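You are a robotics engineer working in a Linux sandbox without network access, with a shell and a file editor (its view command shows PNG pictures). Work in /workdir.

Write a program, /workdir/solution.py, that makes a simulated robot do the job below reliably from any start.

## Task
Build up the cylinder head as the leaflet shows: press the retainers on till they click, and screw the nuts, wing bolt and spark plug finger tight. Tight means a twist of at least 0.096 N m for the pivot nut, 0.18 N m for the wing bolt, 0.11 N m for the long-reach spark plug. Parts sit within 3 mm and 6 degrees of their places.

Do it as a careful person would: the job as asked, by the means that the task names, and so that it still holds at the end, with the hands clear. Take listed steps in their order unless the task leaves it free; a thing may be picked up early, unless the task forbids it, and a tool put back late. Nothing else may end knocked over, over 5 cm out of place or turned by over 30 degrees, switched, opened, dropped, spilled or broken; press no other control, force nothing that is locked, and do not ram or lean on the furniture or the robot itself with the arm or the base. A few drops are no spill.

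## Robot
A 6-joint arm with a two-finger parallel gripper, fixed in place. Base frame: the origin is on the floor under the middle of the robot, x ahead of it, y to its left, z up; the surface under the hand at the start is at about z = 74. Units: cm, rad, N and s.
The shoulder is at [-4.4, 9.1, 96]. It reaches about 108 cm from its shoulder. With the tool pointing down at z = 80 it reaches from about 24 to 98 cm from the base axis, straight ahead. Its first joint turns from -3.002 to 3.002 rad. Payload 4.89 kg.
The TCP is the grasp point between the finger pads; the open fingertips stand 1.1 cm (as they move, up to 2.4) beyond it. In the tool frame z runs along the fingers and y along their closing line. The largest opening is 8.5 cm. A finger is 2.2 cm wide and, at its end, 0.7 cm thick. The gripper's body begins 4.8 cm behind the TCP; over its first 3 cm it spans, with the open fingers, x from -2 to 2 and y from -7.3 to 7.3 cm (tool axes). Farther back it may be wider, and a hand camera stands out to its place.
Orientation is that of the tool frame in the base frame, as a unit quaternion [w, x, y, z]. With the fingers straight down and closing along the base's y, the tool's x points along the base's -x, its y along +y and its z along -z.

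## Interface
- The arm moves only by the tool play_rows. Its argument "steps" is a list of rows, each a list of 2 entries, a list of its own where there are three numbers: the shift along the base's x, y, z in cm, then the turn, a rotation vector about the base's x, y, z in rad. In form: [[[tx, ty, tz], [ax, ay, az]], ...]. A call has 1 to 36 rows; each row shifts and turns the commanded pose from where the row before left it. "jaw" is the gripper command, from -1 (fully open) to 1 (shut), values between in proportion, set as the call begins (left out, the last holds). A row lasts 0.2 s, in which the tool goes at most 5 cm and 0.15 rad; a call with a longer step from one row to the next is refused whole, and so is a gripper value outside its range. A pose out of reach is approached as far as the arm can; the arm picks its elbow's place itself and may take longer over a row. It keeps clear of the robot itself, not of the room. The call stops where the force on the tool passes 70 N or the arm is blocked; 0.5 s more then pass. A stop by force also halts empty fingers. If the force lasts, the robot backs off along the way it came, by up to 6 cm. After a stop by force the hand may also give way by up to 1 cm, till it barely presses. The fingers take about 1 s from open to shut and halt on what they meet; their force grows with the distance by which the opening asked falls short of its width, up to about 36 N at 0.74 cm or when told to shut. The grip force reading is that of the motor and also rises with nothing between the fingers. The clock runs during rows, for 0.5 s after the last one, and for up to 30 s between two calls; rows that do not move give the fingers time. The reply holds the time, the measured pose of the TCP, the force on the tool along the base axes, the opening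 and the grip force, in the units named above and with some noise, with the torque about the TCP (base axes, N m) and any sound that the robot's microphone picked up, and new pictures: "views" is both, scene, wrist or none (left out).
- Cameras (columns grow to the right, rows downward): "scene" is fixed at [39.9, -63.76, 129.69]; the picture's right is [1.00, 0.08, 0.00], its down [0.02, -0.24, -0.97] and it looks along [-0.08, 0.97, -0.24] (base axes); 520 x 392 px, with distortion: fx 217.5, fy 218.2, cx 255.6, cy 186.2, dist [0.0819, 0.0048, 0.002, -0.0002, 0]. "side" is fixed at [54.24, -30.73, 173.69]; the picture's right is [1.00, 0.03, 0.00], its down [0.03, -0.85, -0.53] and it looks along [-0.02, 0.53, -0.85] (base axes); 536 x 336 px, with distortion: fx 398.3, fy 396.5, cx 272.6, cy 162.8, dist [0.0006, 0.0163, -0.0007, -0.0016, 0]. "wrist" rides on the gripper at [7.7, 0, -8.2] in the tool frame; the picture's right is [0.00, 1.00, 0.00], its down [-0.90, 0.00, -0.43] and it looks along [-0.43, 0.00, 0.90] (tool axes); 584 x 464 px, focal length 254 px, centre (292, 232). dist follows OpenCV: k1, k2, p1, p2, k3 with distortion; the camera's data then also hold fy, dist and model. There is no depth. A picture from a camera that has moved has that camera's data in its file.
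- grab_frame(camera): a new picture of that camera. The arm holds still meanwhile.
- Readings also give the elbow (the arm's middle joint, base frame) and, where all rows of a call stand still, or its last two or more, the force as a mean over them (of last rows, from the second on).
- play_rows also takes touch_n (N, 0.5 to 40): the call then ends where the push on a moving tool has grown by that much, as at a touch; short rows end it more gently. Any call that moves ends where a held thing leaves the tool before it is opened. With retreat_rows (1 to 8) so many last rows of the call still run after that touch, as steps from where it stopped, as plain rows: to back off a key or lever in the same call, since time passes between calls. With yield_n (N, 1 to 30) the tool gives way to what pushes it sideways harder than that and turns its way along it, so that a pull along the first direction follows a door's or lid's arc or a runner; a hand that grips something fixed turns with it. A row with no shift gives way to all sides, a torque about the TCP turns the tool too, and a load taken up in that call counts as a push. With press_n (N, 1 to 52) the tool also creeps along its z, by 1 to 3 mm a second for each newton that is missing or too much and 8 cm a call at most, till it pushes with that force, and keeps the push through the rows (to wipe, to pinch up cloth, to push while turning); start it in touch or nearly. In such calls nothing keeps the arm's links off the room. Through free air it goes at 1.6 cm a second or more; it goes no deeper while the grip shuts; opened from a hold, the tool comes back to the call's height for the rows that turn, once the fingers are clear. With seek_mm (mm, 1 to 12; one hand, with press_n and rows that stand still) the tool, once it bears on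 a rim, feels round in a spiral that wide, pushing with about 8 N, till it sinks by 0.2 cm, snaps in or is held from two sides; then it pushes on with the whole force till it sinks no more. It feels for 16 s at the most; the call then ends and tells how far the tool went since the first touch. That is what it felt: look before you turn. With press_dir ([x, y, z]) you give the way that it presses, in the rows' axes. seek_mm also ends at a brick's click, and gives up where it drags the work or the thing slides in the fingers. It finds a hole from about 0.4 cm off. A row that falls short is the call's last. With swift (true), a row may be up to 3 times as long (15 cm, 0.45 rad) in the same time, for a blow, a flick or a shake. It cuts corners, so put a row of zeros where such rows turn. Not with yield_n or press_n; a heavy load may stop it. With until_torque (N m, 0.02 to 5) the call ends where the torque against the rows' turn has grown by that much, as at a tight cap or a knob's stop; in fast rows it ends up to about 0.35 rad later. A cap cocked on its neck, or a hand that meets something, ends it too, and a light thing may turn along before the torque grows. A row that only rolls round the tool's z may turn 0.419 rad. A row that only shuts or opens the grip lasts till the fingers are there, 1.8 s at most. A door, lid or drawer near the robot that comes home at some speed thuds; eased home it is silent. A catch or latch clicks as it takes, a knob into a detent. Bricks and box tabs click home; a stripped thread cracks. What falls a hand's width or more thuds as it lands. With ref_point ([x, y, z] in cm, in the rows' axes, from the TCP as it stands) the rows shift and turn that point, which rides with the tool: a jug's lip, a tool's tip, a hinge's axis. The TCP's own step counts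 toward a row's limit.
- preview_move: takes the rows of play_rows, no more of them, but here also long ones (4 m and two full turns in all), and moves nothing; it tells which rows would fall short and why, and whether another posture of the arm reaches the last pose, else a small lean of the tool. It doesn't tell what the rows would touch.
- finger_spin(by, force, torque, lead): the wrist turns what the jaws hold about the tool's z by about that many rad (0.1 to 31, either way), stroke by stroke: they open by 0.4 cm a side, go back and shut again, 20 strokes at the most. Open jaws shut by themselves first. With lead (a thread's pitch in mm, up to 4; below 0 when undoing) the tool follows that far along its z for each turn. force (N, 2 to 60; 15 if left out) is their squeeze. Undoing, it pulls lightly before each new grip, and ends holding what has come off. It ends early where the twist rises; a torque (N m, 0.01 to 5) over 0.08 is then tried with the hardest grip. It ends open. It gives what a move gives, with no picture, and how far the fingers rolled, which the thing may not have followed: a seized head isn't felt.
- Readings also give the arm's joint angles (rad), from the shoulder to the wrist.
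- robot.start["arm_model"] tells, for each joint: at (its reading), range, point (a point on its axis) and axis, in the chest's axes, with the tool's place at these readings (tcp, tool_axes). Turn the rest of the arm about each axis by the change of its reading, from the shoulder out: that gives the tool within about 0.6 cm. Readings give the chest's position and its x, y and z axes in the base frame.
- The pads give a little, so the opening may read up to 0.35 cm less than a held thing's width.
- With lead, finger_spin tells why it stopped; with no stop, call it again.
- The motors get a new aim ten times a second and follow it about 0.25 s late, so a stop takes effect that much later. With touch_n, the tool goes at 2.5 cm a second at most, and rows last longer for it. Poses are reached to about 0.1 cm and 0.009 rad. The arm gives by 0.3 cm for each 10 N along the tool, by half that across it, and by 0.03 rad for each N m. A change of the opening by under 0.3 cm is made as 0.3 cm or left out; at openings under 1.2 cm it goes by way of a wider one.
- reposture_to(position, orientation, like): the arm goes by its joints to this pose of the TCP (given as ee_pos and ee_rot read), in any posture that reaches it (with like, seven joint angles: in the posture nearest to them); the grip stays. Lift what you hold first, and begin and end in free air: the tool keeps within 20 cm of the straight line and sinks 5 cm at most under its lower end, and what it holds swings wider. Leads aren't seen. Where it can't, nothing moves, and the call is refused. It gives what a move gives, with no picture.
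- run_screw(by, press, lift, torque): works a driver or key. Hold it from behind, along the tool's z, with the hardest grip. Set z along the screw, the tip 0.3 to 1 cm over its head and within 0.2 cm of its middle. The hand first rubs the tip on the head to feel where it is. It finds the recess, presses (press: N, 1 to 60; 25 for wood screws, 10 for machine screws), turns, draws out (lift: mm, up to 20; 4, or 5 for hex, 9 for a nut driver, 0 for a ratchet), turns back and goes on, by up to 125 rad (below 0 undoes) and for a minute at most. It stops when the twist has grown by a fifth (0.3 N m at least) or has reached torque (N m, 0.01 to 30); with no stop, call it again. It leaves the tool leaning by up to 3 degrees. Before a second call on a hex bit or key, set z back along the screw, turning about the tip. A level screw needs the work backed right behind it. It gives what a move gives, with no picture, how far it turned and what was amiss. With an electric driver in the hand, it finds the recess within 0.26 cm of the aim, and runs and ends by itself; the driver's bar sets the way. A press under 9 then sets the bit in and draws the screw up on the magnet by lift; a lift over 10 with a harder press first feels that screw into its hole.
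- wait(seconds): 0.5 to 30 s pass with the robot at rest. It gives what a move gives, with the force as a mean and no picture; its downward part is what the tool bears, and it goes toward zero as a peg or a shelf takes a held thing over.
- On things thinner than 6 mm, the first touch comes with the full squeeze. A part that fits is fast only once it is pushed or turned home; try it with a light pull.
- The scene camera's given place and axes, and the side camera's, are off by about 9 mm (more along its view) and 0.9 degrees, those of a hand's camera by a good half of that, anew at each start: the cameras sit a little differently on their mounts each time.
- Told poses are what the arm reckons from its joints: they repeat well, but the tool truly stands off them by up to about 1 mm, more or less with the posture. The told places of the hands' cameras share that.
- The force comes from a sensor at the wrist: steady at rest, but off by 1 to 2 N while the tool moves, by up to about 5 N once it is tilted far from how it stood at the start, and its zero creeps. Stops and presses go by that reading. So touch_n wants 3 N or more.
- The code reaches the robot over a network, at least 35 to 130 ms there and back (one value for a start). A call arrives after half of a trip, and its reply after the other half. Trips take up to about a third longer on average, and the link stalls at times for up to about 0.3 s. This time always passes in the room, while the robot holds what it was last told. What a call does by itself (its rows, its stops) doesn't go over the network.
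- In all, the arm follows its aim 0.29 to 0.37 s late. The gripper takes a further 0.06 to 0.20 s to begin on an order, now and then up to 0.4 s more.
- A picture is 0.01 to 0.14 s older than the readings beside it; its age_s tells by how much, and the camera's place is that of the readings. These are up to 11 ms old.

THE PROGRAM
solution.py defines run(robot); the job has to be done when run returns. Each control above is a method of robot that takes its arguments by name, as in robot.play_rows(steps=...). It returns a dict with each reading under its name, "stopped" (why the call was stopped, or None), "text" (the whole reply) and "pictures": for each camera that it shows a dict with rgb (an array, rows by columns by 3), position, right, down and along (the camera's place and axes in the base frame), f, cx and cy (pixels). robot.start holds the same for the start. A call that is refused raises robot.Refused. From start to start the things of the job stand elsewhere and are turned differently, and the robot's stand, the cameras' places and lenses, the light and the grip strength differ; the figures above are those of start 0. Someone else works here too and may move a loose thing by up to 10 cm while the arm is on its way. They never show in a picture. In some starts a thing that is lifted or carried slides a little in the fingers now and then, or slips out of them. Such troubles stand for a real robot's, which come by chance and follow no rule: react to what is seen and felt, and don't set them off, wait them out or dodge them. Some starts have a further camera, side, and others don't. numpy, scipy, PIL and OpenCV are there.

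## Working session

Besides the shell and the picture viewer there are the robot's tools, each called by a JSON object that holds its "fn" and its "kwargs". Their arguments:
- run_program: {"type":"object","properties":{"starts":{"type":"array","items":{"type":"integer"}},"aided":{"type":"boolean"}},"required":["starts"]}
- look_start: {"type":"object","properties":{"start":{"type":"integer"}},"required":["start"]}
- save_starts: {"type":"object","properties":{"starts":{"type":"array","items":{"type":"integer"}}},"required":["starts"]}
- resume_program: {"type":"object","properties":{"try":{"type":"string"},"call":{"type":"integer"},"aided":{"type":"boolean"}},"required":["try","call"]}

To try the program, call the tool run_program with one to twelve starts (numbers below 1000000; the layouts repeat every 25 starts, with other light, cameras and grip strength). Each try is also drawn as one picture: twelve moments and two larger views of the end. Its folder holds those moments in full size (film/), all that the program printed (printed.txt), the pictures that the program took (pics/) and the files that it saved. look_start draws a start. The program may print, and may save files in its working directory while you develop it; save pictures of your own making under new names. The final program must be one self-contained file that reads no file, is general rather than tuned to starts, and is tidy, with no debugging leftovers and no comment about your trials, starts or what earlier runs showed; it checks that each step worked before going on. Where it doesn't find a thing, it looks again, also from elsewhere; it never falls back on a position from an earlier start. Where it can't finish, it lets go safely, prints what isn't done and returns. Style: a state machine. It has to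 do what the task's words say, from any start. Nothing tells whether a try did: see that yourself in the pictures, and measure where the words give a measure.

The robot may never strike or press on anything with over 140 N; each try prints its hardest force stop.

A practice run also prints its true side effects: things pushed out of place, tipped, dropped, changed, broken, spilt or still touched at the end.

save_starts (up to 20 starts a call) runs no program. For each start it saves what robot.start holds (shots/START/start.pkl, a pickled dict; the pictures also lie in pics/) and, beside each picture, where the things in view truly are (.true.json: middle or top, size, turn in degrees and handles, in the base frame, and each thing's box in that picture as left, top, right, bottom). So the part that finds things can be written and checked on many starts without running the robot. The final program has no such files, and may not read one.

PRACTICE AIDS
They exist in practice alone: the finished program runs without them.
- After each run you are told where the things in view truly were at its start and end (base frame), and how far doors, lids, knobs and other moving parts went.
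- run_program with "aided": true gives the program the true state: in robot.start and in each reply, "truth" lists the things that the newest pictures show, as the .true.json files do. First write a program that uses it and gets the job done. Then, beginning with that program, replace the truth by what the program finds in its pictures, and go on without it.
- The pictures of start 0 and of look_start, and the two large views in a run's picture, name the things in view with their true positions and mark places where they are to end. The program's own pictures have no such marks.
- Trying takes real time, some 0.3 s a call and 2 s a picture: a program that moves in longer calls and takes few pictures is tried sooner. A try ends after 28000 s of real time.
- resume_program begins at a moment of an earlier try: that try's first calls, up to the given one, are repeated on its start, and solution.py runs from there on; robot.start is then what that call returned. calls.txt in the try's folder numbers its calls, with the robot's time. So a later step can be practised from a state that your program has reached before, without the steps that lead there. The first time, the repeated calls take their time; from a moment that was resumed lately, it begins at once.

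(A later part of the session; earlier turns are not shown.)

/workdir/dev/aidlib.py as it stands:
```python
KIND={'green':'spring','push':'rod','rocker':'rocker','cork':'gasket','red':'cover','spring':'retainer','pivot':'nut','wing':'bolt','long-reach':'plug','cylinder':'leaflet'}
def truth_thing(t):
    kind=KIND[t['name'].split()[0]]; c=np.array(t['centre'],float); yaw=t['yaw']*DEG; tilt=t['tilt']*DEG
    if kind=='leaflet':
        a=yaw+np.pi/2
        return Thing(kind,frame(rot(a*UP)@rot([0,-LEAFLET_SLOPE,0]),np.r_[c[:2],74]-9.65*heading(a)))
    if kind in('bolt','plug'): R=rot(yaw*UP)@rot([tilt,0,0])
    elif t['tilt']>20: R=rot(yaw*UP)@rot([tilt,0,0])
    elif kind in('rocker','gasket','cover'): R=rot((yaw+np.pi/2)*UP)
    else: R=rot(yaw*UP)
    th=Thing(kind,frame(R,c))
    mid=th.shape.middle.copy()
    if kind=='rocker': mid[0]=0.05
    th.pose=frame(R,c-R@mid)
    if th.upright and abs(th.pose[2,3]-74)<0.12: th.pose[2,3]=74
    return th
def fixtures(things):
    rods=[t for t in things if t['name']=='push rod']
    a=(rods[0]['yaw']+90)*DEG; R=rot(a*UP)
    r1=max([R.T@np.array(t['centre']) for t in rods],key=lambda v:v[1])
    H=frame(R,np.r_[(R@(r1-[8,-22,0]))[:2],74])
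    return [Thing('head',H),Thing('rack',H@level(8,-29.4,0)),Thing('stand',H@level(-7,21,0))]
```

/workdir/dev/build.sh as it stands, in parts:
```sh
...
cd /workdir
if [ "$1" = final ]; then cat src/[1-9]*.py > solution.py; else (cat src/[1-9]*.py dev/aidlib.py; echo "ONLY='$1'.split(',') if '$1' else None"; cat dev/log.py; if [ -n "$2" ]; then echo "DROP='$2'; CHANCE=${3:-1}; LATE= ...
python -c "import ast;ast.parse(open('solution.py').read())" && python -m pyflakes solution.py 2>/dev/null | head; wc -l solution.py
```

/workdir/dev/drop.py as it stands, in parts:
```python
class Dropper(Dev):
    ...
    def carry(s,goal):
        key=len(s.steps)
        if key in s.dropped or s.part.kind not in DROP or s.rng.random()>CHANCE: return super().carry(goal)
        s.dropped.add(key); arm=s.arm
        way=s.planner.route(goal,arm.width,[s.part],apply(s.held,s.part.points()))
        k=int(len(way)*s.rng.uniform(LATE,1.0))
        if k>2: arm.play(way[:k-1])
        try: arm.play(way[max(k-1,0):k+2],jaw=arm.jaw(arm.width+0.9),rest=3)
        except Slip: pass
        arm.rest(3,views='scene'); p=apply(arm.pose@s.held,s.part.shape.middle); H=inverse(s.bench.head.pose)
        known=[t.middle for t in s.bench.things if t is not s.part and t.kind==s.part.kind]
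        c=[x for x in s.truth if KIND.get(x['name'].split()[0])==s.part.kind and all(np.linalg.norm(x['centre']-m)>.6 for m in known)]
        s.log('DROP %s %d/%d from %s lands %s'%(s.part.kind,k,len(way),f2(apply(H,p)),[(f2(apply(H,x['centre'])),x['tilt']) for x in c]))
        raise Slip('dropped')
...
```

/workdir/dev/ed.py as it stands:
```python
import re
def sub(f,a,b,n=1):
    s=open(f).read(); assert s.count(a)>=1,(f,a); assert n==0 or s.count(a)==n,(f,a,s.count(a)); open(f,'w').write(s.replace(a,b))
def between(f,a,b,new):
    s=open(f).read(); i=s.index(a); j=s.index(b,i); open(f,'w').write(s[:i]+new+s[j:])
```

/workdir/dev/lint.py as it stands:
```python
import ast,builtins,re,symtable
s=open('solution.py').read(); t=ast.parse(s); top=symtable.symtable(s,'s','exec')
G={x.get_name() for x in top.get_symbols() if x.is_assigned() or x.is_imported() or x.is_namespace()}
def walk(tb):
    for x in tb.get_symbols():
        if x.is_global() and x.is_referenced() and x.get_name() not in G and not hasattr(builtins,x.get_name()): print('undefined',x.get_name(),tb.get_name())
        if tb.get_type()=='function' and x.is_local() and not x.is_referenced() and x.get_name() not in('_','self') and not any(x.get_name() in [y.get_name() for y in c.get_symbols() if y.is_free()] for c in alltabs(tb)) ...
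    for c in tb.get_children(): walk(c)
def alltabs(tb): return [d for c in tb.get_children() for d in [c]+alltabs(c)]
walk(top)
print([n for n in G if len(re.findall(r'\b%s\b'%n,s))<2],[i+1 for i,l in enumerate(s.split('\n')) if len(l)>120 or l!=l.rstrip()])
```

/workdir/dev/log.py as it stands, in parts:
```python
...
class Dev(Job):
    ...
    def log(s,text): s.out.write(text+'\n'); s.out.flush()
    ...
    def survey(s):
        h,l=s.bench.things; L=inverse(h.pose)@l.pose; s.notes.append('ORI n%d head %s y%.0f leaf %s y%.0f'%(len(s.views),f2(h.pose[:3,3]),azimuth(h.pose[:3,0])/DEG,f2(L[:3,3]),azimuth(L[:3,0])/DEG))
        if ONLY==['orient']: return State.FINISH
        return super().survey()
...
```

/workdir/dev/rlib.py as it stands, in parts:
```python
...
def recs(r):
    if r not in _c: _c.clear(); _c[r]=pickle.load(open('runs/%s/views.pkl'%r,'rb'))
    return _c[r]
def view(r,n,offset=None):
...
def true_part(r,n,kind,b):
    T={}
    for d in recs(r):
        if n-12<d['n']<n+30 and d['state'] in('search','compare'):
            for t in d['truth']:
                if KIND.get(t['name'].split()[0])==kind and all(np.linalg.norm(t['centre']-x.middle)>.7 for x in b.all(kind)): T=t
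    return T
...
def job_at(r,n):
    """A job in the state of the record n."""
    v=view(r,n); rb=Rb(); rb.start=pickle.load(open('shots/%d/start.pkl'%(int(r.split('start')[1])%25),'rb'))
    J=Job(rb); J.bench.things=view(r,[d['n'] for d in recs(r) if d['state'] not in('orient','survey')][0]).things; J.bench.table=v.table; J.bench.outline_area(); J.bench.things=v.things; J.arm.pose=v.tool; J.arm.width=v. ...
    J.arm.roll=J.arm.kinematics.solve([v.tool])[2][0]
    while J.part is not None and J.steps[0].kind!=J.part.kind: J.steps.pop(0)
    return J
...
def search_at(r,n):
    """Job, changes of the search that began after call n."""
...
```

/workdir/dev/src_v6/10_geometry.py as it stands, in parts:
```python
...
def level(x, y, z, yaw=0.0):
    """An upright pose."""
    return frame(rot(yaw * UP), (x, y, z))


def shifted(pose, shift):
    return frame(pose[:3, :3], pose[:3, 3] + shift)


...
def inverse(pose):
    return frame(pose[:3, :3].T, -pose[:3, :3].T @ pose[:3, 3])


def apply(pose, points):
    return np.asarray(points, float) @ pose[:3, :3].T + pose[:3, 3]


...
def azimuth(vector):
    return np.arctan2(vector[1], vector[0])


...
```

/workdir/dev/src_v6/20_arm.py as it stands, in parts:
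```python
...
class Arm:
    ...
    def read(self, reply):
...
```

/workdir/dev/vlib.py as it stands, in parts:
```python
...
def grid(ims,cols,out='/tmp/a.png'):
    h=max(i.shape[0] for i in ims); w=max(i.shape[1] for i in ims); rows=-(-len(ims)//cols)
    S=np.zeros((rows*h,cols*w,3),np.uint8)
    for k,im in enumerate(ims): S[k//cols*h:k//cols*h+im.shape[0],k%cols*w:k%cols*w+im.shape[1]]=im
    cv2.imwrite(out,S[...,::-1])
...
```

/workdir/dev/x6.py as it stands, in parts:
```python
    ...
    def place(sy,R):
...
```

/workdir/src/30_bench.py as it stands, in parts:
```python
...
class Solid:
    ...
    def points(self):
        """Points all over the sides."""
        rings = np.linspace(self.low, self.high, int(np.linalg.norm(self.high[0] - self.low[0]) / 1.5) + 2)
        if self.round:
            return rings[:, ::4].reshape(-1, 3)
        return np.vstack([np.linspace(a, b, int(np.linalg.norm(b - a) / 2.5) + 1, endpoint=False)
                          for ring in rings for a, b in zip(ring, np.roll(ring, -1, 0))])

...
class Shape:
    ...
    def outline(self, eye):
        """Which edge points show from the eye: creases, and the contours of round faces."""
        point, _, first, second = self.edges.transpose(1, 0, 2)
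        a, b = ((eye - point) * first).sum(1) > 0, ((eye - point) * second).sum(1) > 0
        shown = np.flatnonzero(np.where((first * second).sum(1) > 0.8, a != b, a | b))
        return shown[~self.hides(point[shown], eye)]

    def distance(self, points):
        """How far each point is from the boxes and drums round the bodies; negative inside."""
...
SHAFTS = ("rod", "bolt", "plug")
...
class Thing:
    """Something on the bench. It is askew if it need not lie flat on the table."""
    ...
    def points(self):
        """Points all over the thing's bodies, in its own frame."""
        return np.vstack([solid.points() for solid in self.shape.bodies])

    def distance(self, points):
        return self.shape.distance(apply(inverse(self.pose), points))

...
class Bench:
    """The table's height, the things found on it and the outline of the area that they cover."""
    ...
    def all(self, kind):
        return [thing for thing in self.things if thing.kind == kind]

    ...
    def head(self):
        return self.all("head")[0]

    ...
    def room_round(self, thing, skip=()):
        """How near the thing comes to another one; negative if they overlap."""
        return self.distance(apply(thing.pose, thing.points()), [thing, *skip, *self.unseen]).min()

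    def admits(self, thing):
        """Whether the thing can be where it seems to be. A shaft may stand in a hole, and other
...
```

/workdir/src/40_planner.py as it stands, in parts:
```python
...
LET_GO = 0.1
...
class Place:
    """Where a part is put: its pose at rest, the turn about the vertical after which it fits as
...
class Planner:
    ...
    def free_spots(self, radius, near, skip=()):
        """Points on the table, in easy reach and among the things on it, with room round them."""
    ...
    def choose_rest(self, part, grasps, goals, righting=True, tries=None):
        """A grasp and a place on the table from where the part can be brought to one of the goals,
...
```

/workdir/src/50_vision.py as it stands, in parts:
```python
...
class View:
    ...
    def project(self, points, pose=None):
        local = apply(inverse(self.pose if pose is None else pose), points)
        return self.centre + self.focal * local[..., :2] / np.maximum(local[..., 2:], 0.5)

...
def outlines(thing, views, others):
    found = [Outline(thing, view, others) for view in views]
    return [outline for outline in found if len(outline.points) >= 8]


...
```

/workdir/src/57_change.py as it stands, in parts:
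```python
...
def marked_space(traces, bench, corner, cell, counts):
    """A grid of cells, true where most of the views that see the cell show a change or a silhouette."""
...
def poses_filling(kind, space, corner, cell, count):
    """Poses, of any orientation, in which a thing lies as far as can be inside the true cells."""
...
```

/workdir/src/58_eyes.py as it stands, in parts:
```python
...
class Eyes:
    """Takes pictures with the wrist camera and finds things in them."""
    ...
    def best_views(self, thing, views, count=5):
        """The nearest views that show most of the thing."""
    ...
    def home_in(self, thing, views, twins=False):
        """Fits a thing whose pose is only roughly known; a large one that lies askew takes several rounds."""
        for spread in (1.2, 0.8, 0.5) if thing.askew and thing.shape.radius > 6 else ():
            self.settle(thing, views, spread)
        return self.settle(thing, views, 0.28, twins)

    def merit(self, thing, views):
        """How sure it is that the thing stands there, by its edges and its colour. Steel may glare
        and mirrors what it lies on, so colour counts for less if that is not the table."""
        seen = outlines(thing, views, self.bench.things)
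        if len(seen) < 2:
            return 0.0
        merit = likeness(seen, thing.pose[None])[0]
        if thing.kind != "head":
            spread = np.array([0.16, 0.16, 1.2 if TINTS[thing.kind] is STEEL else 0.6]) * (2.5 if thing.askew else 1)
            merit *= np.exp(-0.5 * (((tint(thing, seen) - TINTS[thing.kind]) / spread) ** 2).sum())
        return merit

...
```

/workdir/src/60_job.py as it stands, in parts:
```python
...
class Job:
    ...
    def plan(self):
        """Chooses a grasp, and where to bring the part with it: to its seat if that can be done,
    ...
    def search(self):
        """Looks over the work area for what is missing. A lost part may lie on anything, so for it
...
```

View /tmp/a.png

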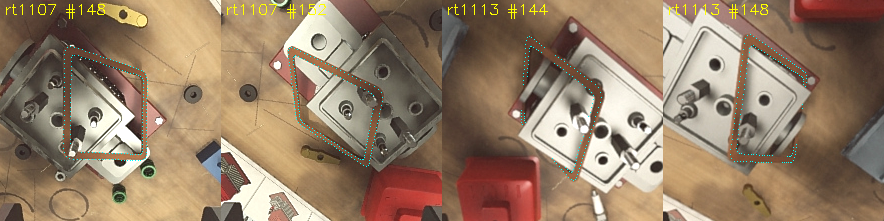

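```bash
cd /workdir; cat > /tmp/v.py <<'EOF'
exec(open('dev/rlib.py').read())
for r,n0 in (('051_start1107',144),('051_start1113',140)):
    n=[d['n'] for d in recs(r) if d['n']>n0][0]
    J=job_at(r,n); J.part.askew=True; P=J.planner; p=J.part
    print(len(P.free_spots(p.shape.radius,p.middle,[p])))
    J.bench.things=[t for t in J.bench.things if t.kind not in('spring','retainer','nut','rocker','rod')]
    print(len(P.free_spots(p.shape.radius,p.middle,[p])))
    try: J.plan(); print(J.grasp.cost)
    except Setback as e: print(e)
ims=[]
for r,c in (('051_start1105',(14,-1.2,12.9)),('051_start1119',(14,-1.2,12.8)),('051_start1102',(2.5,-1.2,18.8))):
    n=int(re.search(r'== search #(\d+)',open('runs/%s/log.txt'%r).read()).group(1)) if 0 else int([l for l in open('runs/%s/log.txt'%r) if l.startswith('== search')][0].split()[2][1:])
    J,ch=search_at(r,n); H=J.bench.head.pose; cell,counts=.35,(150,150,80); c=apply(H,c)
    corner=np.r_[c[:2]-cell*75,J.bench.table+.15]; sp=marked_space(ch,J.bench,corner,cell,counts)
    pts=apply(inverse(H),corner+cell*np.argwhere(sp)); print(r,len(pts),np.percentile(pts,[5,50,95],axis=0).T.round(0).tolist())
    t=true_part(r,n+20,'gasket',J.bench); T=np.array(t['centre'])
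    for pose in poses_filling('gasket',sp,corner,cell,24)[:5]:
        th=Thing('gasket',pose,askew=True); a=th.middle-T; close=J.eyes.best_views(th,[x.view for x in ch]); l=J.eyes.home_in(th,close)
        print('  ',a.round(1),(th.middle-T).round(1),'like %.2f merit %.2f'%(l,J.eyes.merit(th,close)),J.bench.admits(th),'room %.2f'%J.bench.room_round(th))
    best=sorted(ch,key=lambda x:np.linalg.norm(x.view.project(T)-[292,200]))[:3]
    for x in best:
        u,v=x.view.project(T).astype(int); im=x.raw.rgb.copy(); im[x.mask>0,2]=255; im=cv2.copyMakeBorder(im,90,90,90,90,0)[v:v+180,u:u+180]; ims.append(im)
grid(ims,5)
EOF
python /tmp/v.py
```

```text
0
2
5.300849322612546
0
5
10.862290959780594
051_start1105 1867 [[5.0, 9.0, 19.0], [-3.0, 2.0, 10.0], [0.0, 1.0, 16.0]]
   [ 0.1 -0.2  0.1] [ 0.  -0.1 -0. ] like 0.81 merit 0.80 False room -0.03
   [ 0.1 -0.2  0.2] [ 0.  -0.1 -0. ] like 0.81 merit 0.80 False room -0.03
   [ 0.1 -0.4  0.1] [ 0.  -0.1 -0. ] like 0.81 merit 0.80 False room -0.03
   [ 0.2 -0.2 -0.1] [ 0.  -0.1 -0. ] like 0.81 merit 0.80 False room -0.03
   [ 0.2 -0.  -0. ] [ 0.  -0.1 -0. ] like 0.81 merit 0.80 False room -0.03
051_start1119 2925 [[6.0, 11.0, 19.0], [-3.0, 4.0, 11.0], [0.0, 2.0, 17.0]]
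   [-0.1 -0.1  0.1] [0.1 0.  0.1] like 0.82 merit 0.81 False room -0.33
   [-0.2 -0.   0.1] [0.1 0.  0.1] like 0.82 merit 0.81 False room -0.33
   [0.1 0.1 0.1] [0.1 0.  0.1] like 0.82 merit 0.81 False room -0.33
   [-0.   0.1  0.2] [0.1 0.  0.1] like 0.82 merit 0.81 False room -0.33
   [-0.1  0.   0.2] [0.1 0.  0.1] like 0.82 merit 0.81 False room -0.33
051_start1102 10367 [[-7.0, 12.0, 18.0], [-9.0, 2.0, 17.0], [0.0, 5.0, 15.0]]
   [-0.3  0.3 -0. ] [-0.1  0.  -0.1] like 0.85 merit 0.84 False room -0.51
   [-0.2 -0.3 -0.4] [-0.1  0.  -0.1] like 0.85 merit 0.84 False room -0.51
   [-0.2  0.5 -0.3] [-0.1  0.  -0.1] like 0.85 merit 0.84 False room -0.51
   [ 0.1 -0.   0.2] [-0.1  0.  -0.1] like 0.85 merit 0.84 False room -0.52
   [-0.2 -0.2  0.1] [-0.1  0.  -0.1] like 0.85 merit 0.84 False room -0.52
```

View /tmp/a.png

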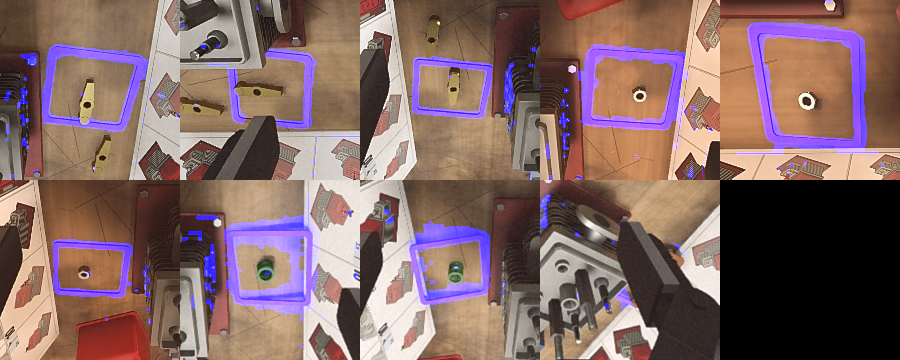

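```bash
cd /workdir; cat > /tmp/e9.py <<'EOF'
exec(open('dev/ed.py').read())
P='src/40_planner.py'; B='src/30_bench.py'
between(B,'''        """Whether the thing can be where it seems to be.''','''    def distance(self, points, skip''','''        """Whether the thing can be where it seems to be. A shaft may stand in a hole, the gasket may
        lie round things, and other parts may sit round the head's studs or in the gasket's stand."""
        if thing.kind in SHAFTS and thing.upright:
            return True
        hollow = self.all("stand") + self.unseen
        apart = self.distance(thing.middle + [0 * UP, 0.4 * UP], [thing, *self.all("head"), *hollow]).min()
        return ((apart > 0.15 or thing.kind == "gasket") and self.room_round(thing, hollow) > -0.6
                and thing.bottom > self.table - 0.4
                and all(np.linalg.norm(thing.middle - point) > 1.5 for point in self.mirages))

''')
between(P,'''        spots = self.free_spots(part.shape.radius, part.middle, [part])''','''    def choose_rest(''','''        spots, points = self.free_spots(0.75 * part.shape.radius, part.middle, [part]), part.points()
        for spot, turn, rest in itertools.product(spots, range(0, 360, 30), rests):
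            centred = shifted(rest, -apply(rest, part.shape.middle) * [1, 1, 0])
            pose = level(*(spot + LET_GO * UP), azimuth(self.bench.head.pose[:3, 0]) + turn * DEG) @ centred
            if self.bench.distance(apply(pose, points), [part]).min() > 0.6:
                yield Place("table", pose, FULL, 2.0, 0.6, 1.0)

''')
EOF
python /tmp/e9.py
cat > /tmp/v.py <<'EOF'
exec(open('dev/rlib.py').read())
for r in ('051_start1105','051_start1119','051_start1102'):
    n=int([l for l in open('runs/%s/log.txt'%r) if l.startswith('== examine')][0].split()[2][1:])
    ns=[d['n'] for d in recs(r) if d['state']=='search' and d['n']<=n]; e=view(r,[d['n'] for d in recs(r) if d['n']>n][0])
    J=job_at(r,e.n); V=[view(r,k) for k in ns]
    print(r,[round(float(o.share),2) for o in outlines(J.part,J.eyes.best_views(J.part,V),J.bench.things)])
# true finds: best share
res=[]
for d in sorted(glob.glob('runs/04[0-8]_*')+glob.glob('runs/050*')):
    r=d[5:]
    try: R=recs(r)
    except Exception: continue
    for l in open(d+'/log.txt'):
        if l.startswith('== examine'):
            n=int(l.split()[2][1:]); i=[k for k,x in enumerate(R) if x['n']>n]
            if not i or R[i[0]-1]['state']!='search' or R[i[0]]['state']!='examine': continue
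            ns=[x['n'] for x in R[max(0,i[0]-22):i[0]] if x['state']=='search']; e=view(r,R[i[0]]['n']); b=Bench(74); b.things=e.things; p=e.part
            V=sorted([view(r,k) for k in ns],key=lambda v:np.linalg.norm(v.pose[:3,3]-p.middle))
            s=[o.share for o in outlines(p,Eyes(None,b).best_views(p,V),b.things)]
            res.append((round(float(max(s,default=0)),2),p.kind,r,n))
print(len(res),sorted(res)[:10])
EOF
python /tmp/v.py
```

```text
051_start1105 [0.19, 0.19, 0.19, 0.19]
051_start1119 [0.12, 0.12, 0.12, 0.12, 0.12]
051_start1102 [0.23, 0.23, 0.12, 0.16, 0.12]
95 [(0.86, 'cover', '045_start909', 501), (0.88, 'gasket', '050_start1063', 610), (0.89, 'gasket', '041_start708', 1032), (0.96, 'cover', '044_start905', 449), (0.97, 'cover', '041_start703', 954), (0.98, 'cover', '041_start704', 849), (0.99, 'bolt', '046_start1001', 785), (1.0, 'bolt', '040_start624', 682), (1.0, 'bolt', '041_start701', 1222), (1.0, 'bolt', '048_start1018', 945)]
```

```bash
cd /workdir; cat > /tmp/e10.py <<'EOF'
exec(open('dev/ed.py').read())
sub('src/58_eyes.py','''        if len(seen) < 2:
            return 0.0
        merit''','''        if len(seen) < 2 or max(outline.share for outline in seen) < 0.3:
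            return 0.0
        merit''')
sub('dev/drop.py','''        if key in s.dropped or s.part.kind not in DROP or s.rng.random()>CHANCE: return super().carry(goal)
        s.dropped.add(key); arm=s.arm''','''        if s.drops.count(key)>=REPEAT or s.place.name!='seat' or s.part.kind not in DROP or s.rng.random()>CHANCE: return super().carry(goal)
        s.drops.append(key); arm=s.arm; s.setbacks=0; s.bench.mirages=[]; s.part.failed_grasps=[]''')
sub('dev/build.sh','LATE=${4:-0}','LATE=${4:-0}; REPEAT=${5:-1}')
sub('dev/log.py',"s.notes.append('ORI n%d","s.log('ORI n%d")
EOF
python /tmp/e10.py; dev/build.sh final;  python dev/lint.py | tail -1; cp -r src dev/src_v7; dev/build.sh spring,retainer,rod,rocker,nut,gasket gasket 1 0.45 4
```

```text
2376 solution.py
[] []
2533 solution.py
```

{"fn": "run_program", "kwargs": {"starts": [1125,1129,1131,1133,1135,1136,1137,1139], "aided": true}}

```text
start 1125: the program ran to its end; ended at 2294 s after 831 calls; force stops 0; side effects: none; picture: runs/053_start1125/film.png
truly, at the start (base frame, cm): green valve spring middle [75.7, 4.5, 75.2], turned 123.0 degrees; push rod middle [75.0, 29.7, 79.2], turned -45.0 degrees; rocker arm middle [62.8, 48.8, 74.7], turned -51.0 degrees; green valve spring middle [35.9, 28.8, 75.2], turned -144.0 degrees; push rod middle [78.1, 26.5, 79.2], turned -45.0 degrees; rocker arm middle [68.6, 42.4, 74.7], turned 113.0 degrees; cork cover gasket middle [33.3, 50.0, 75.5], turned -46.0 degrees; red rocker cover middle [39.6, 67.1, 78.0], turned 28.0 degrees; spring retainer middle [66.8, 20.0, 74.5], turned -3.0 degrees; pivot nut middle [68.6, 26.3, 74.6], turned 177.0 degrees; spring retainer middle [65.8, 30.2, 74.5], turned -15.0 degrees; pivot nut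 middle [72.4, 22.2, 74.6], turned -101.0 degrees; wing bolt middle [90.0, 22.8, 74.7], turned 177.0 degrees; long-reach spark plug middle [81.7, 6.2, 75.0], turned -138.0 degrees
truly, at the end (base frame, cm): green valve spring middle [53.7, 43.3, 85.2], turned -178.0 degrees; push rod middle [53.9, 36.1, 82.7], turned -15.0 degrees; rocker arm middle [55.6, 37.8, 88.3], turned -46.0 degrees; green valve spring middle [57.4, 39.6, 85.2], turned -146.0 degrees; push rod middle [50.2, 39.8, 82.7], turned -15.0 degrees; rocker arm middle [51.9, 41.4, 88.3], turned -45.0 degrees; cork cover gasket middle [53.7, 39.7, 84.1], turned 135.0 degrees; red rocker cover middle [39.6, 67.1, 78.0], turned 28.0 degrees; spring retainer middle [53.7, 43.3, 86.7], turned 11.0 degrees; pivot nut middle [55.6, 37.8, 89.6], turned -107.0 degrees; spring retainer middle [57.4, 39.6, 86.7], turned -113.0 degrees; pivot nut middle [51.9, 41.4, 89.6], turned 17.0 degrees; wing bolt middle [90.0, 22.8, 74.7], turned 177.0 degrees; long-reach spark plug middle [81.7, 6.2, 75.0], turned -138.0 degrees; cylinder head leaflet middle [76.7, 57.1, 87.3], turned -45.0 degrees
left 0 calls 831 cpu 166 rss 387 |

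start 1129: the program ran to its end; ended at 2009 s after 760 calls; force stops 0; side effects: none; picture: runs/053_start1129/film.png
truly, at the start (base frame, cm): green valve spring middle [50.0, 64.5, 75.2], turned 147.0 degrees; push rod middle [64.3, 40.3, 79.2], turned -45.0 degrees; rocker arm middle [68.2, 21.9, 74.7], turned 65.0 degrees; green valve spring middle [59.9, 46.2, 75.2], turned 112.0 degrees; push rod middle [67.5, 37.1, 79.2], turned -45.0 degrees; rocker arm middle [41.3, 30.7, 74.7], turned -103.0 degrees; cork cover gasket middle [23.3, 60.1, 75.5], turned -45.0 degrees; red rocker cover middle [35.4, 69.7, 78.0], turned 25.0 degrees; spring retainer middle [51.9, 25.4, 74.5], turned -97.0 degrees; pivot nut middle [70.0, 14.6, 74.6], turned -90.0 degrees; spring retainer middle [62.6, 27.5, 74.5], turned -71.0 degrees; pivot nut middle [80.1, 41.9, 74.6], turned -135.0 degrees; wing bolt middle [55.4, 36.6, 74.7], turned 125.0 degrees; long-reach spark plug middle [66.6, 32.6, 75.0], turned 35.0 degrees
truly, at the end (base frame, cm): green valve spring middle [46.8, 50.2, 85.2], turned 162.0 degrees; push rod middle [43.3, 46.7, 82.7], turned -30.0 degrees; rocker arm middle [41.2, 52.1, 88.3], turned -44.0 degrees; green valve spring middle [43.1, 53.9, 85.2], turned 157.0 degrees; push rod middle [39.6, 50.4, 82.7], turned -29.0 degrees; rocker arm middle [45.0, 48.4, 88.3], turned -44.0 degrees; cork cover gasket middle [43.1, 50.2, 84.1], turned 135.0 degrees; red rocker cover middle [35.4, 69.7, 78.0], turned 25.0 degrees; spring retainer middle [46.8, 50.2, 86.7], turned -82.0 degrees; pivot nut middle [41.3, 52.0, 89.6], turned -45.0 degrees; spring retainer middle [43.1, 53.9, 86.7], turned -57.0 degrees; pivot nut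 middle [45.0, 48.4, 89.6], turned -33.0 degrees; wing bolt middle [55.4, 36.6, 74.7], turned 125.0 degrees; long-reach spark plug middle [66.6, 32.6, 75.0], turned 35.0 degrees; cylinder head leaflet middle [65.7, 69.9, 87.3], turned -45.0 degrees
left 0 calls 760 cpu 150 rss 365 |

start 1131: the program ran to its end; ended at 2568 s after 918 calls; force stops 0; side effects: none; picture: runs/053_start1131/film.png
truly, at the start (base frame, cm): green valve spring middle [72.3, 23.7, 75.2], turned -1.0 degrees; push rod middle [75.0, 36.8, 79.2], turned -45.0 degrees; rocker arm middle [45.7, 37.5, 74.7], turned 4.0 degrees; green valve spring middle [83.1, 13.6, 75.2], turned -58.0 degrees; push rod middle [78.1, 33.6, 79.2], turned -45.0 degrees; rocker arm middle [96.1, 26.7, 74.7], turned 164.0 degrees; cork cover gasket middle [33.9, 56.6, 75.5], turned -45.0 degrees; red rocker cover middle [48.8, 65.3, 78.0], turned -151.0 degrees; spring retainer middle [71.8, 49.7, 74.5], turned -34.0 degrees; pivot nut middle [64.9, 35.9, 74.6], turned 39.0 degrees; spring retainer middle [89.3, 37.2, 74.5], turned -104.0 degrees; pivot nut middle [66.5, 3.7, 74.6], turned -130.0 degrees; wing bolt middle [63.4, 26.6, 74.7], turned -63.0 degrees; long-reach spark plug middle [63.2, 11.2, 75.0], turned 128.0 degrees
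truly, at the end (base frame, cm): green valve spring middle [57.5, 46.6, 85.2], turned 14.0 degrees; push rod middle [53.9, 43.1, 82.7], turned -30.0 degrees; rocker arm middle [55.6, 44.7, 88.3], turned -45.0 degrees; green valve spring middle [53.7, 50.3, 85.2], turned -12.0 degrees; push rod middle [50.2, 46.8, 82.7], turned -30.0 degrees; rocker arm middle [51.8, 48.4, 88.3], turned -41.0 degrees; cork cover gasket middle [53.8, 46.6, 84.1], turned -45.0 degrees; red rocker cover middle [48.8, 65.3, 78.0], turned -151.0 degrees; spring retainer middle [57.4, 46.7, 86.7], turned -49.0 degrees; pivot nut middle [55.6, 44.8, 89.6], turned 18.0 degrees; spring retainer middle [53.7, 50.3, 86.7], turned -105.0 degrees; pivot nut middle [51.9, 48.5, 89.6], turned -37.0 degrees; wing bolt middle [63.4, 26.6, 74.7], turned -63.0 degrees; long-reach spark plug middle [63.2, 11.2, 75.0], turned 128.0 degrees; cylinder head leaflet middle [75.4, 65.4, 87.3], turned -44.0 degrees
left 0 calls 918 cpu 214 rss 388 |

start 1133: the program ran to its end; ended at 2050 s after 782 calls; force stops 0; side effects: none; picture: runs/053_start1133/film.png
truly, at the start (base frame, cm): green valve spring middle [41.3, -13.7, 75.2], turned -154.0 degrees; push rod middle [69.0, -32.0, 79.2], turned -90.0 degrees; rocker arm middle [74.5, -54.5, 74.7], turned -31.0 degrees; green valve spring middle [74.9, -47.4, 75.2], turned -18.0 degrees; push rod middle [69.0, -36.5, 79.2], turned -90.0 degrees; rocker arm middle [45.1, -5.9, 74.7], turned 10.0 degrees; cork cover gasket middle [54.0, 11.0, 75.5], turned -90.0 degrees; red rocker cover middle [70.9, 16.1, 78.0], turned 129.0 degrees; spring retainer middle [58.5, -30.8, 74.5], turned -117.0 degrees; pivot nut middle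 [52.1, -32.3, 74.6], turned -86.0 degrees; spring retainer middle [77.1, -32.0, 74.5], turned -46.0 degrees; pivot nut middle [48.4, -34.2, 74.6], turned 153.0 degrees; wing bolt middle [74.6, -8.6, 74.7], turned 33.0 degrees; long-reach spark plug middle [60.0, -48.4, 75.0], turned 23.0 degrees; cylinder head leaflet middle [90.9, -12.0, 87.3], turned -90.0 degrees
truly, at the end (base frame, cm): green valve spring middle [63.6, -12.6, 85.2], turned -158.0 degrees; push rod middle [58.6, -12.6, 82.7], turned -61.0 degrees; rocker arm middle [60.9, -7.3, 88.3], turned -89.0 degrees; green valve spring middle [63.6, -7.4, 85.2], turned 26.0 degrees; push rod middle [58.6, -7.3, 82.7], turned -60.0 degrees; rocker arm middle [60.9, -12.6, 88.3], turned -91.0 degrees; cork cover gasket middle [61.0, -10.0, 84.1], turned 90.0 degrees; red rocker cover middle [70.9, 16.1, 78.0], turned 129.0 degrees; spring retainer middle [63.6, -12.6, 86.7], turned -116.0 degrees; pivot nut middle [61.0, -12.6, 89.6], turned -40.0 degrees; spring retainer middle [63.6, -7.4, 86.7], turned -31.0 degrees; pivot nut middle [61.0, -7.4, 89.6], turned -93.0 degrees; wing bolt middle [74.6, -8.6, 74.7], turned 33.0 degrees; long-reach spark plug middle [60.0, -48.4, 75.0], turned 23.0 degrees; cylinder head leaflet middle [90.9, -12.0, 87.3], turned -90.0 degrees
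left 0 calls 782 cpu 161 rss 370 |

start 1135: the program ran to its end; ended at 2011 s after 774 calls; force stops 0; side effects: none; picture: runs/053_start1135/film.png
truly, at the start (base frame, cm): green valve spring middle [44.1, -30.3, 75.2], turned -43.0 degrees; push rod middle [69.0, -27.0, 79.2], turned -90.0 degrees; rocker arm middle [70.1, -21.5, 74.7], turned -71.0 degrees; green valve spring middle [78.0, -39.8, 75.2], turned -163.0 degrees; push rod middle [69.0, -31.5, 79.2], turned -90.0 degrees; rocker arm middle [38.3, -16.8, 74.7], turned -34.0 degrees; cork cover gasket middle [54.0, 16.0, 75.5], turned -90.0 degrees; red rocker cover middle [68.8, 17.4, 78.0], turned 37.0 degrees; spring retainer middle [84.1, -37.0, 74.5], turned -38.0 degrees; pivot nut middle [44.2, -15.5, 74.6], turned 95.0 degrees; spring retainer middle [76.0, -34.7, 74.5], turned 104.0 degrees; pivot nut middle [54.5, -27.2, 74.6], turned 84.0 degrees; wing bolt middle [59.6, -28.7, 74.7], turned 6.0 degrees; long-reach spark plug middle [51.6, -16.7, 75.0], turned 31.0 degrees
truly, at the end (base frame, cm): green valve spring middle [63.7, -7.6, 85.2], turned -28.0 degrees; push rod middle [58.6, -7.6, 82.7], turned -75.0 degrees; rocker arm middle [60.9, -7.6, 88.3], turned -90.0 degrees; green valve spring middle [63.6, -2.3, 85.2], turned -119.0 degrees; push rod middle [58.6, -2.4, 82.7], turned -60.0 degrees; rocker arm middle [60.9, -2.4, 88.3], turned -85.0 degrees; cork cover gasket middle [60.9, -4.9, 84.1], turned 90.0 degrees; red rocker cover middle [68.8, 17.4, 78.0], turned 37.0 degrees; spring retainer middle [63.6, -2.4, 86.7], turned -23.0 degrees; pivot nut middle [61.0, -7.6, 89.6], turned 146.0 degrees; spring retainer middle [63.6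, -7.6, 86.7], turned 93.0 degrees; pivot nut middle [61.0, -2.4, 89.6], turned 151.0 degrees; wing bolt middle [59.6, -28.7, 74.7], turned 6.0 degrees; long-reach spark plug middle [51.6, -16.7, 75.0], turned 31.0 degrees; cylinder head leaflet middle [90.9, -7.0, 87.3], turned -90.0 degrees
left 0 calls 774 cpu 155 rss 368 |

start 1136: the program ran to its end; ended at 2057 s after 803 calls; force stops 0; side effects: none; picture: runs/053_start1136/film.png
truly, at the start (base frame, cm): green valve spring middle [57.1, -38.2, 75.2], turned -125.0 degrees; push rod middle [69.0, -32.0, 79.2], turned -90.0 degrees; rocker arm middle [81.7, -49.0, 74.7], turned -121.0 degrees; green valve spring middle [35.6, -43.3, 75.2], turned 38.0 degrees; push rod middle [69.0, -36.5, 79.2], turned -90.0 degrees; rocker arm middle [75.3, -17.4, 74.7], turned -60.0 degrees; cork cover gasket middle [54.0, 11.0, 75.5], turned -90.0 degrees; red rocker cover middle [70.0, 5.5, 78.0], turned 60.0 degrees; spring retainer middle [83.2, -37.3, 74.5], turned -128.0 degrees; pivot nut middle [55.1, -27.5, 74.6], turned 1.0 degrees; spring retainer middle [74.4, -30.4, 74.5], turned 41.0 degrees; pivot nut middle [68.0, -24.9, 74.6], turned -72.0 degrees; wing bolt middle [60.6, -59.7, 74.7], turned 151.0 degrees; long-reach spark plug middle [43.8, -27.2, 75.0], turned 24.0 degrees
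truly, at the end (base frame, cm): green valve spring middle [63.6, -12.6, 85.2], turned -110.0 degrees; push rod middle [58.5, -12.6, 82.7], turned -61.0 degrees; rocker arm middle [61.0, -7.4, 88.3], turned -89.0 degrees; green valve spring middle [63.6, -7.4, 85.2], turned 114.0 degrees; push rod middle [58.6, -7.3, 82.7], turned -61.0 degrees; rocker arm middle [61.0, -12.6, 88.3], turned -89.0 degrees; cork cover gasket middle [60.9, -10.0, 84.1], turned -90.0 degrees; red rocker cover middle [70.0, 5.5, 78.0], turned 60.0 degrees; spring retainer middle [63.6, -7.4, 86.7], turned -68.0 degrees; pivot nut middle [61.0, -7.4, 89.6], turned 86.0 degrees; spring retainer middle [63.6, -12.6, 86.7], turned 56.0 degrees; pivot nut middle [61.0, -12.6, 89.6], turned 21.0 degrees; wing bolt middle [60.6, -59.7, 74.7], turned 151.0 degrees; long-reach spark plug middle [43.8, -27.2, 75.0], turned 24.0 degrees; cylinder head leaflet middle [90.9, -12.0, 87.3], turned -90.0 degrees
left 0 calls 803 cpu 163 rss 374 |

start 1137: the program ran to its end; ended at 1572 s after 596 calls; force stops 0; side effects: none; picture: runs/053_start1137/film.png
truly, at the start (base frame, cm): green valve spring middle [70.6, 49.1, 75.2], turned 11.0 degrees; push rod middle [75.0, 36.8, 79.2], turned -45.0 degrees; rocker arm middle [82.2, 23.6, 74.7], turned 71.0 degrees; green valve spring middle [46.6, 39.3, 75.2], turned 139.0 degrees; push rod middle [78.1, 33.6, 79.2], turned -45.0 degrees; rocker arm middle [82.0, 12.1, 74.7], turned -3.0 degrees; cork cover gasket middle [34.2, 56.8, 75.5], turned -47.0 degrees; red rocker cover middle [38.4, 72.4, 78.0], turned 146.0 degrees; spring retainer middle [63.6, 53.5, 74.5], turned 115.0 degrees; pivot nut middle [77.5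, 39.1, 74.6], turned -28.0 degrees; spring retainer middle [74.9, 5.2, 74.5], turned 16.0 degrees; pivot nut middle [85.5, 4.8, 74.6], turned 139.0 degrees; wing bolt middle [52.1, 24.0, 74.7], turned 90.0 degrees; long-reach spark plug middle [72.1, 23.6, 75.0], turned 14.0 degrees
truly, at the end (base frame, cm): green valve spring middle [53.7, 50.4, 85.2], turned 25.0 degrees; push rod middle [53.9, 43.2, 82.7], turned -30.0 degrees; rocker arm middle [55.6, 44.8, 88.3], turned -45.0 degrees; green valve spring middle [57.4, 46.7, 85.2], turned 124.0 degrees; push rod middle [50.2, 46.7, 82.7], turned -30.0 degrees; rocker arm middle [51.9, 48.5, 88.3], turned -45.0 degrees; cork cover gasket middle [54.3, 46.8, 85.0], turned -47.0 degrees; red rocker cover middle [38.4, 72.4, 78.0], turned 146.0 degrees; spring retainer middle [57.4, 46.7, 86.7], turned 67.0 degrees; pivot nut middle [55.6, 44.8, 89.6], turned -103.0 degrees; spring retainer middle [53.7, 50.3, 86.7], turned 46.0 degrees; pivot nut middle [51.9, 48.5, 89.6], turned -180.0 degrees; wing bolt middle [52.1, 24.0, 74.7], turned 90.0 degrees; long-reach spark plug middle [72.1, 23.6, 75.0], turned 14.0 degrees; cylinder head leaflet middle [76.3, 66.4, 87.3], turned -45.0 degrees
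left 0 calls 596 cpu 78 rss 374 |

start 1139: the program ran to its end; ended at 2269 s after 841 calls; force stops 0; side effects: none; picture: runs/053_start1139/film.png
truly, at the start (base frame, cm): green valve spring middle [56.4, 27.7, 75.2], turned -66.0 degrees; push rod middle [64.3, 40.3, 79.2], turned -45.0 degrees; rocker arm middle [32.3, 34.7, 74.7], turned -133.0 degrees; green valve spring middle [34.5, 26.5, 75.2], turned 62.0 degrees; push rod middle [67.5, 37.1, 79.2], turned -45.0 degrees; rocker arm middle [79.7, 14.5, 74.7], turned 8.0 degrees; cork cover gasket middle [23.7, 60.2, 75.5], turned -37.0 degrees; red rocker cover middle [30.0, 83.0, 78.0], turned 67.0 degrees; spring retainer middle [65.6, 25.2, 74.5], turned -14.0 degrees; pivot nut middle [59.0, 54.8, 74.6], turned -76.0 degrees; spring retainer middle [44.6, 28.5, 74.5], turned 81.0 degrees; pivot nut middle [75.9, 38.2, 74.6], turned 6.0 degrees; wing bolt middle [47.1, 69.8, 74.7], turned 14.0 degrees; long-reach spark plug middle [78.1, 11.4, 75.0], turned 11.0 degrees
truly, at the end (base frame, cm): green valve spring middle [43.1, 53.8, 85.2], turned 82.0 degrees; push rod middle [43.2, 46.7, 82.7], turned -29.0 degrees; rocker arm middle [45.0, 48.3, 88.3], turned -46.0 degrees; green valve spring middle [46.8, 50.2, 85.2], turned 63.0 degrees; push rod middle [39.6, 50.3, 82.7], turned -30.0 degrees; rocker arm middle [41.3, 51.9, 88.3], turned -45.0 degrees; cork cover gasket middle [43.2, 50.2, 84.1], turned -45.0 degrees; red rocker cover middle [30.0, 83.0, 78.0], turned 67.0 degrees; spring retainer middle [43.1, 53.9, 86.7], turned 15.0 degrees; pivot nut middle [45.0, 48.4, 89.6], turned -94.0 degrees; spring retainer middle [46.8, 50.2, 86.7], turned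 96.0 degrees; pivot nut middle [41.3, 52.0, 89.6], turned 15.0 degrees; wing bolt middle [47.1, 69.8, 74.7], turned 14.0 degrees; long-reach spark plug middle [78.1, 11.4, 75.0], turned 11.0 degrees; cylinder head leaflet middle [65.7, 69.9, 87.3], turned -45.0 degrees
left 0 calls 841 cpu 168 rss 378 |
```

```bash
cd /workdir; ls; ls dev; wc -l src/*; ls -d */ | head -50; ls tries 2>/dev/null | tail -20
```

```text
dev
pics
runs
shots
solution.py
src
start0
aidlib.py
ba.py
build.sh
cal_test.py
chk_test.py
collect.py
crops.py
dims.py
drop.py
ed.py
fall_test.py
find_test.py
hands.py
hb.py
hlib.py
id2.py
id_test.py
lay.py
lg.sh
lint.py
log.py
m1.py
m2.py
m3.py
m4.py
old_bench.py
orth.py
plan_test.py
pr.sh
probes.py
rlib.py
route_test.py
sol_033.py
sol_046.py
src_v0
src_v1
src_v2
src_v3
src_v4
src_v5
src_v6
src_v7
st.sh
story.sh
t1.py
t2.py
t3.py
t4.py
t5.py
tools.py
vlib.py
x1.py
x10.py
x11.py
x12.py
x2.py
x20.py
x3.py
x4.py
x5.py
x6.py
x7.py
x8.py
x9.py
x_head.py
xbase.py
   130 src/10_geometry.py
   188 src/20_arm.py
   318 src/30_bench.py
   402 src/40_planner.py
   278 src/50_vision.py
   112 src/55_search.py
    88 src/57_change.py
   221 src/58_eyes.py
   639 src/60_job.py
  2376 total
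dev/
pics/
runs/
shots/
src/
start0/
```

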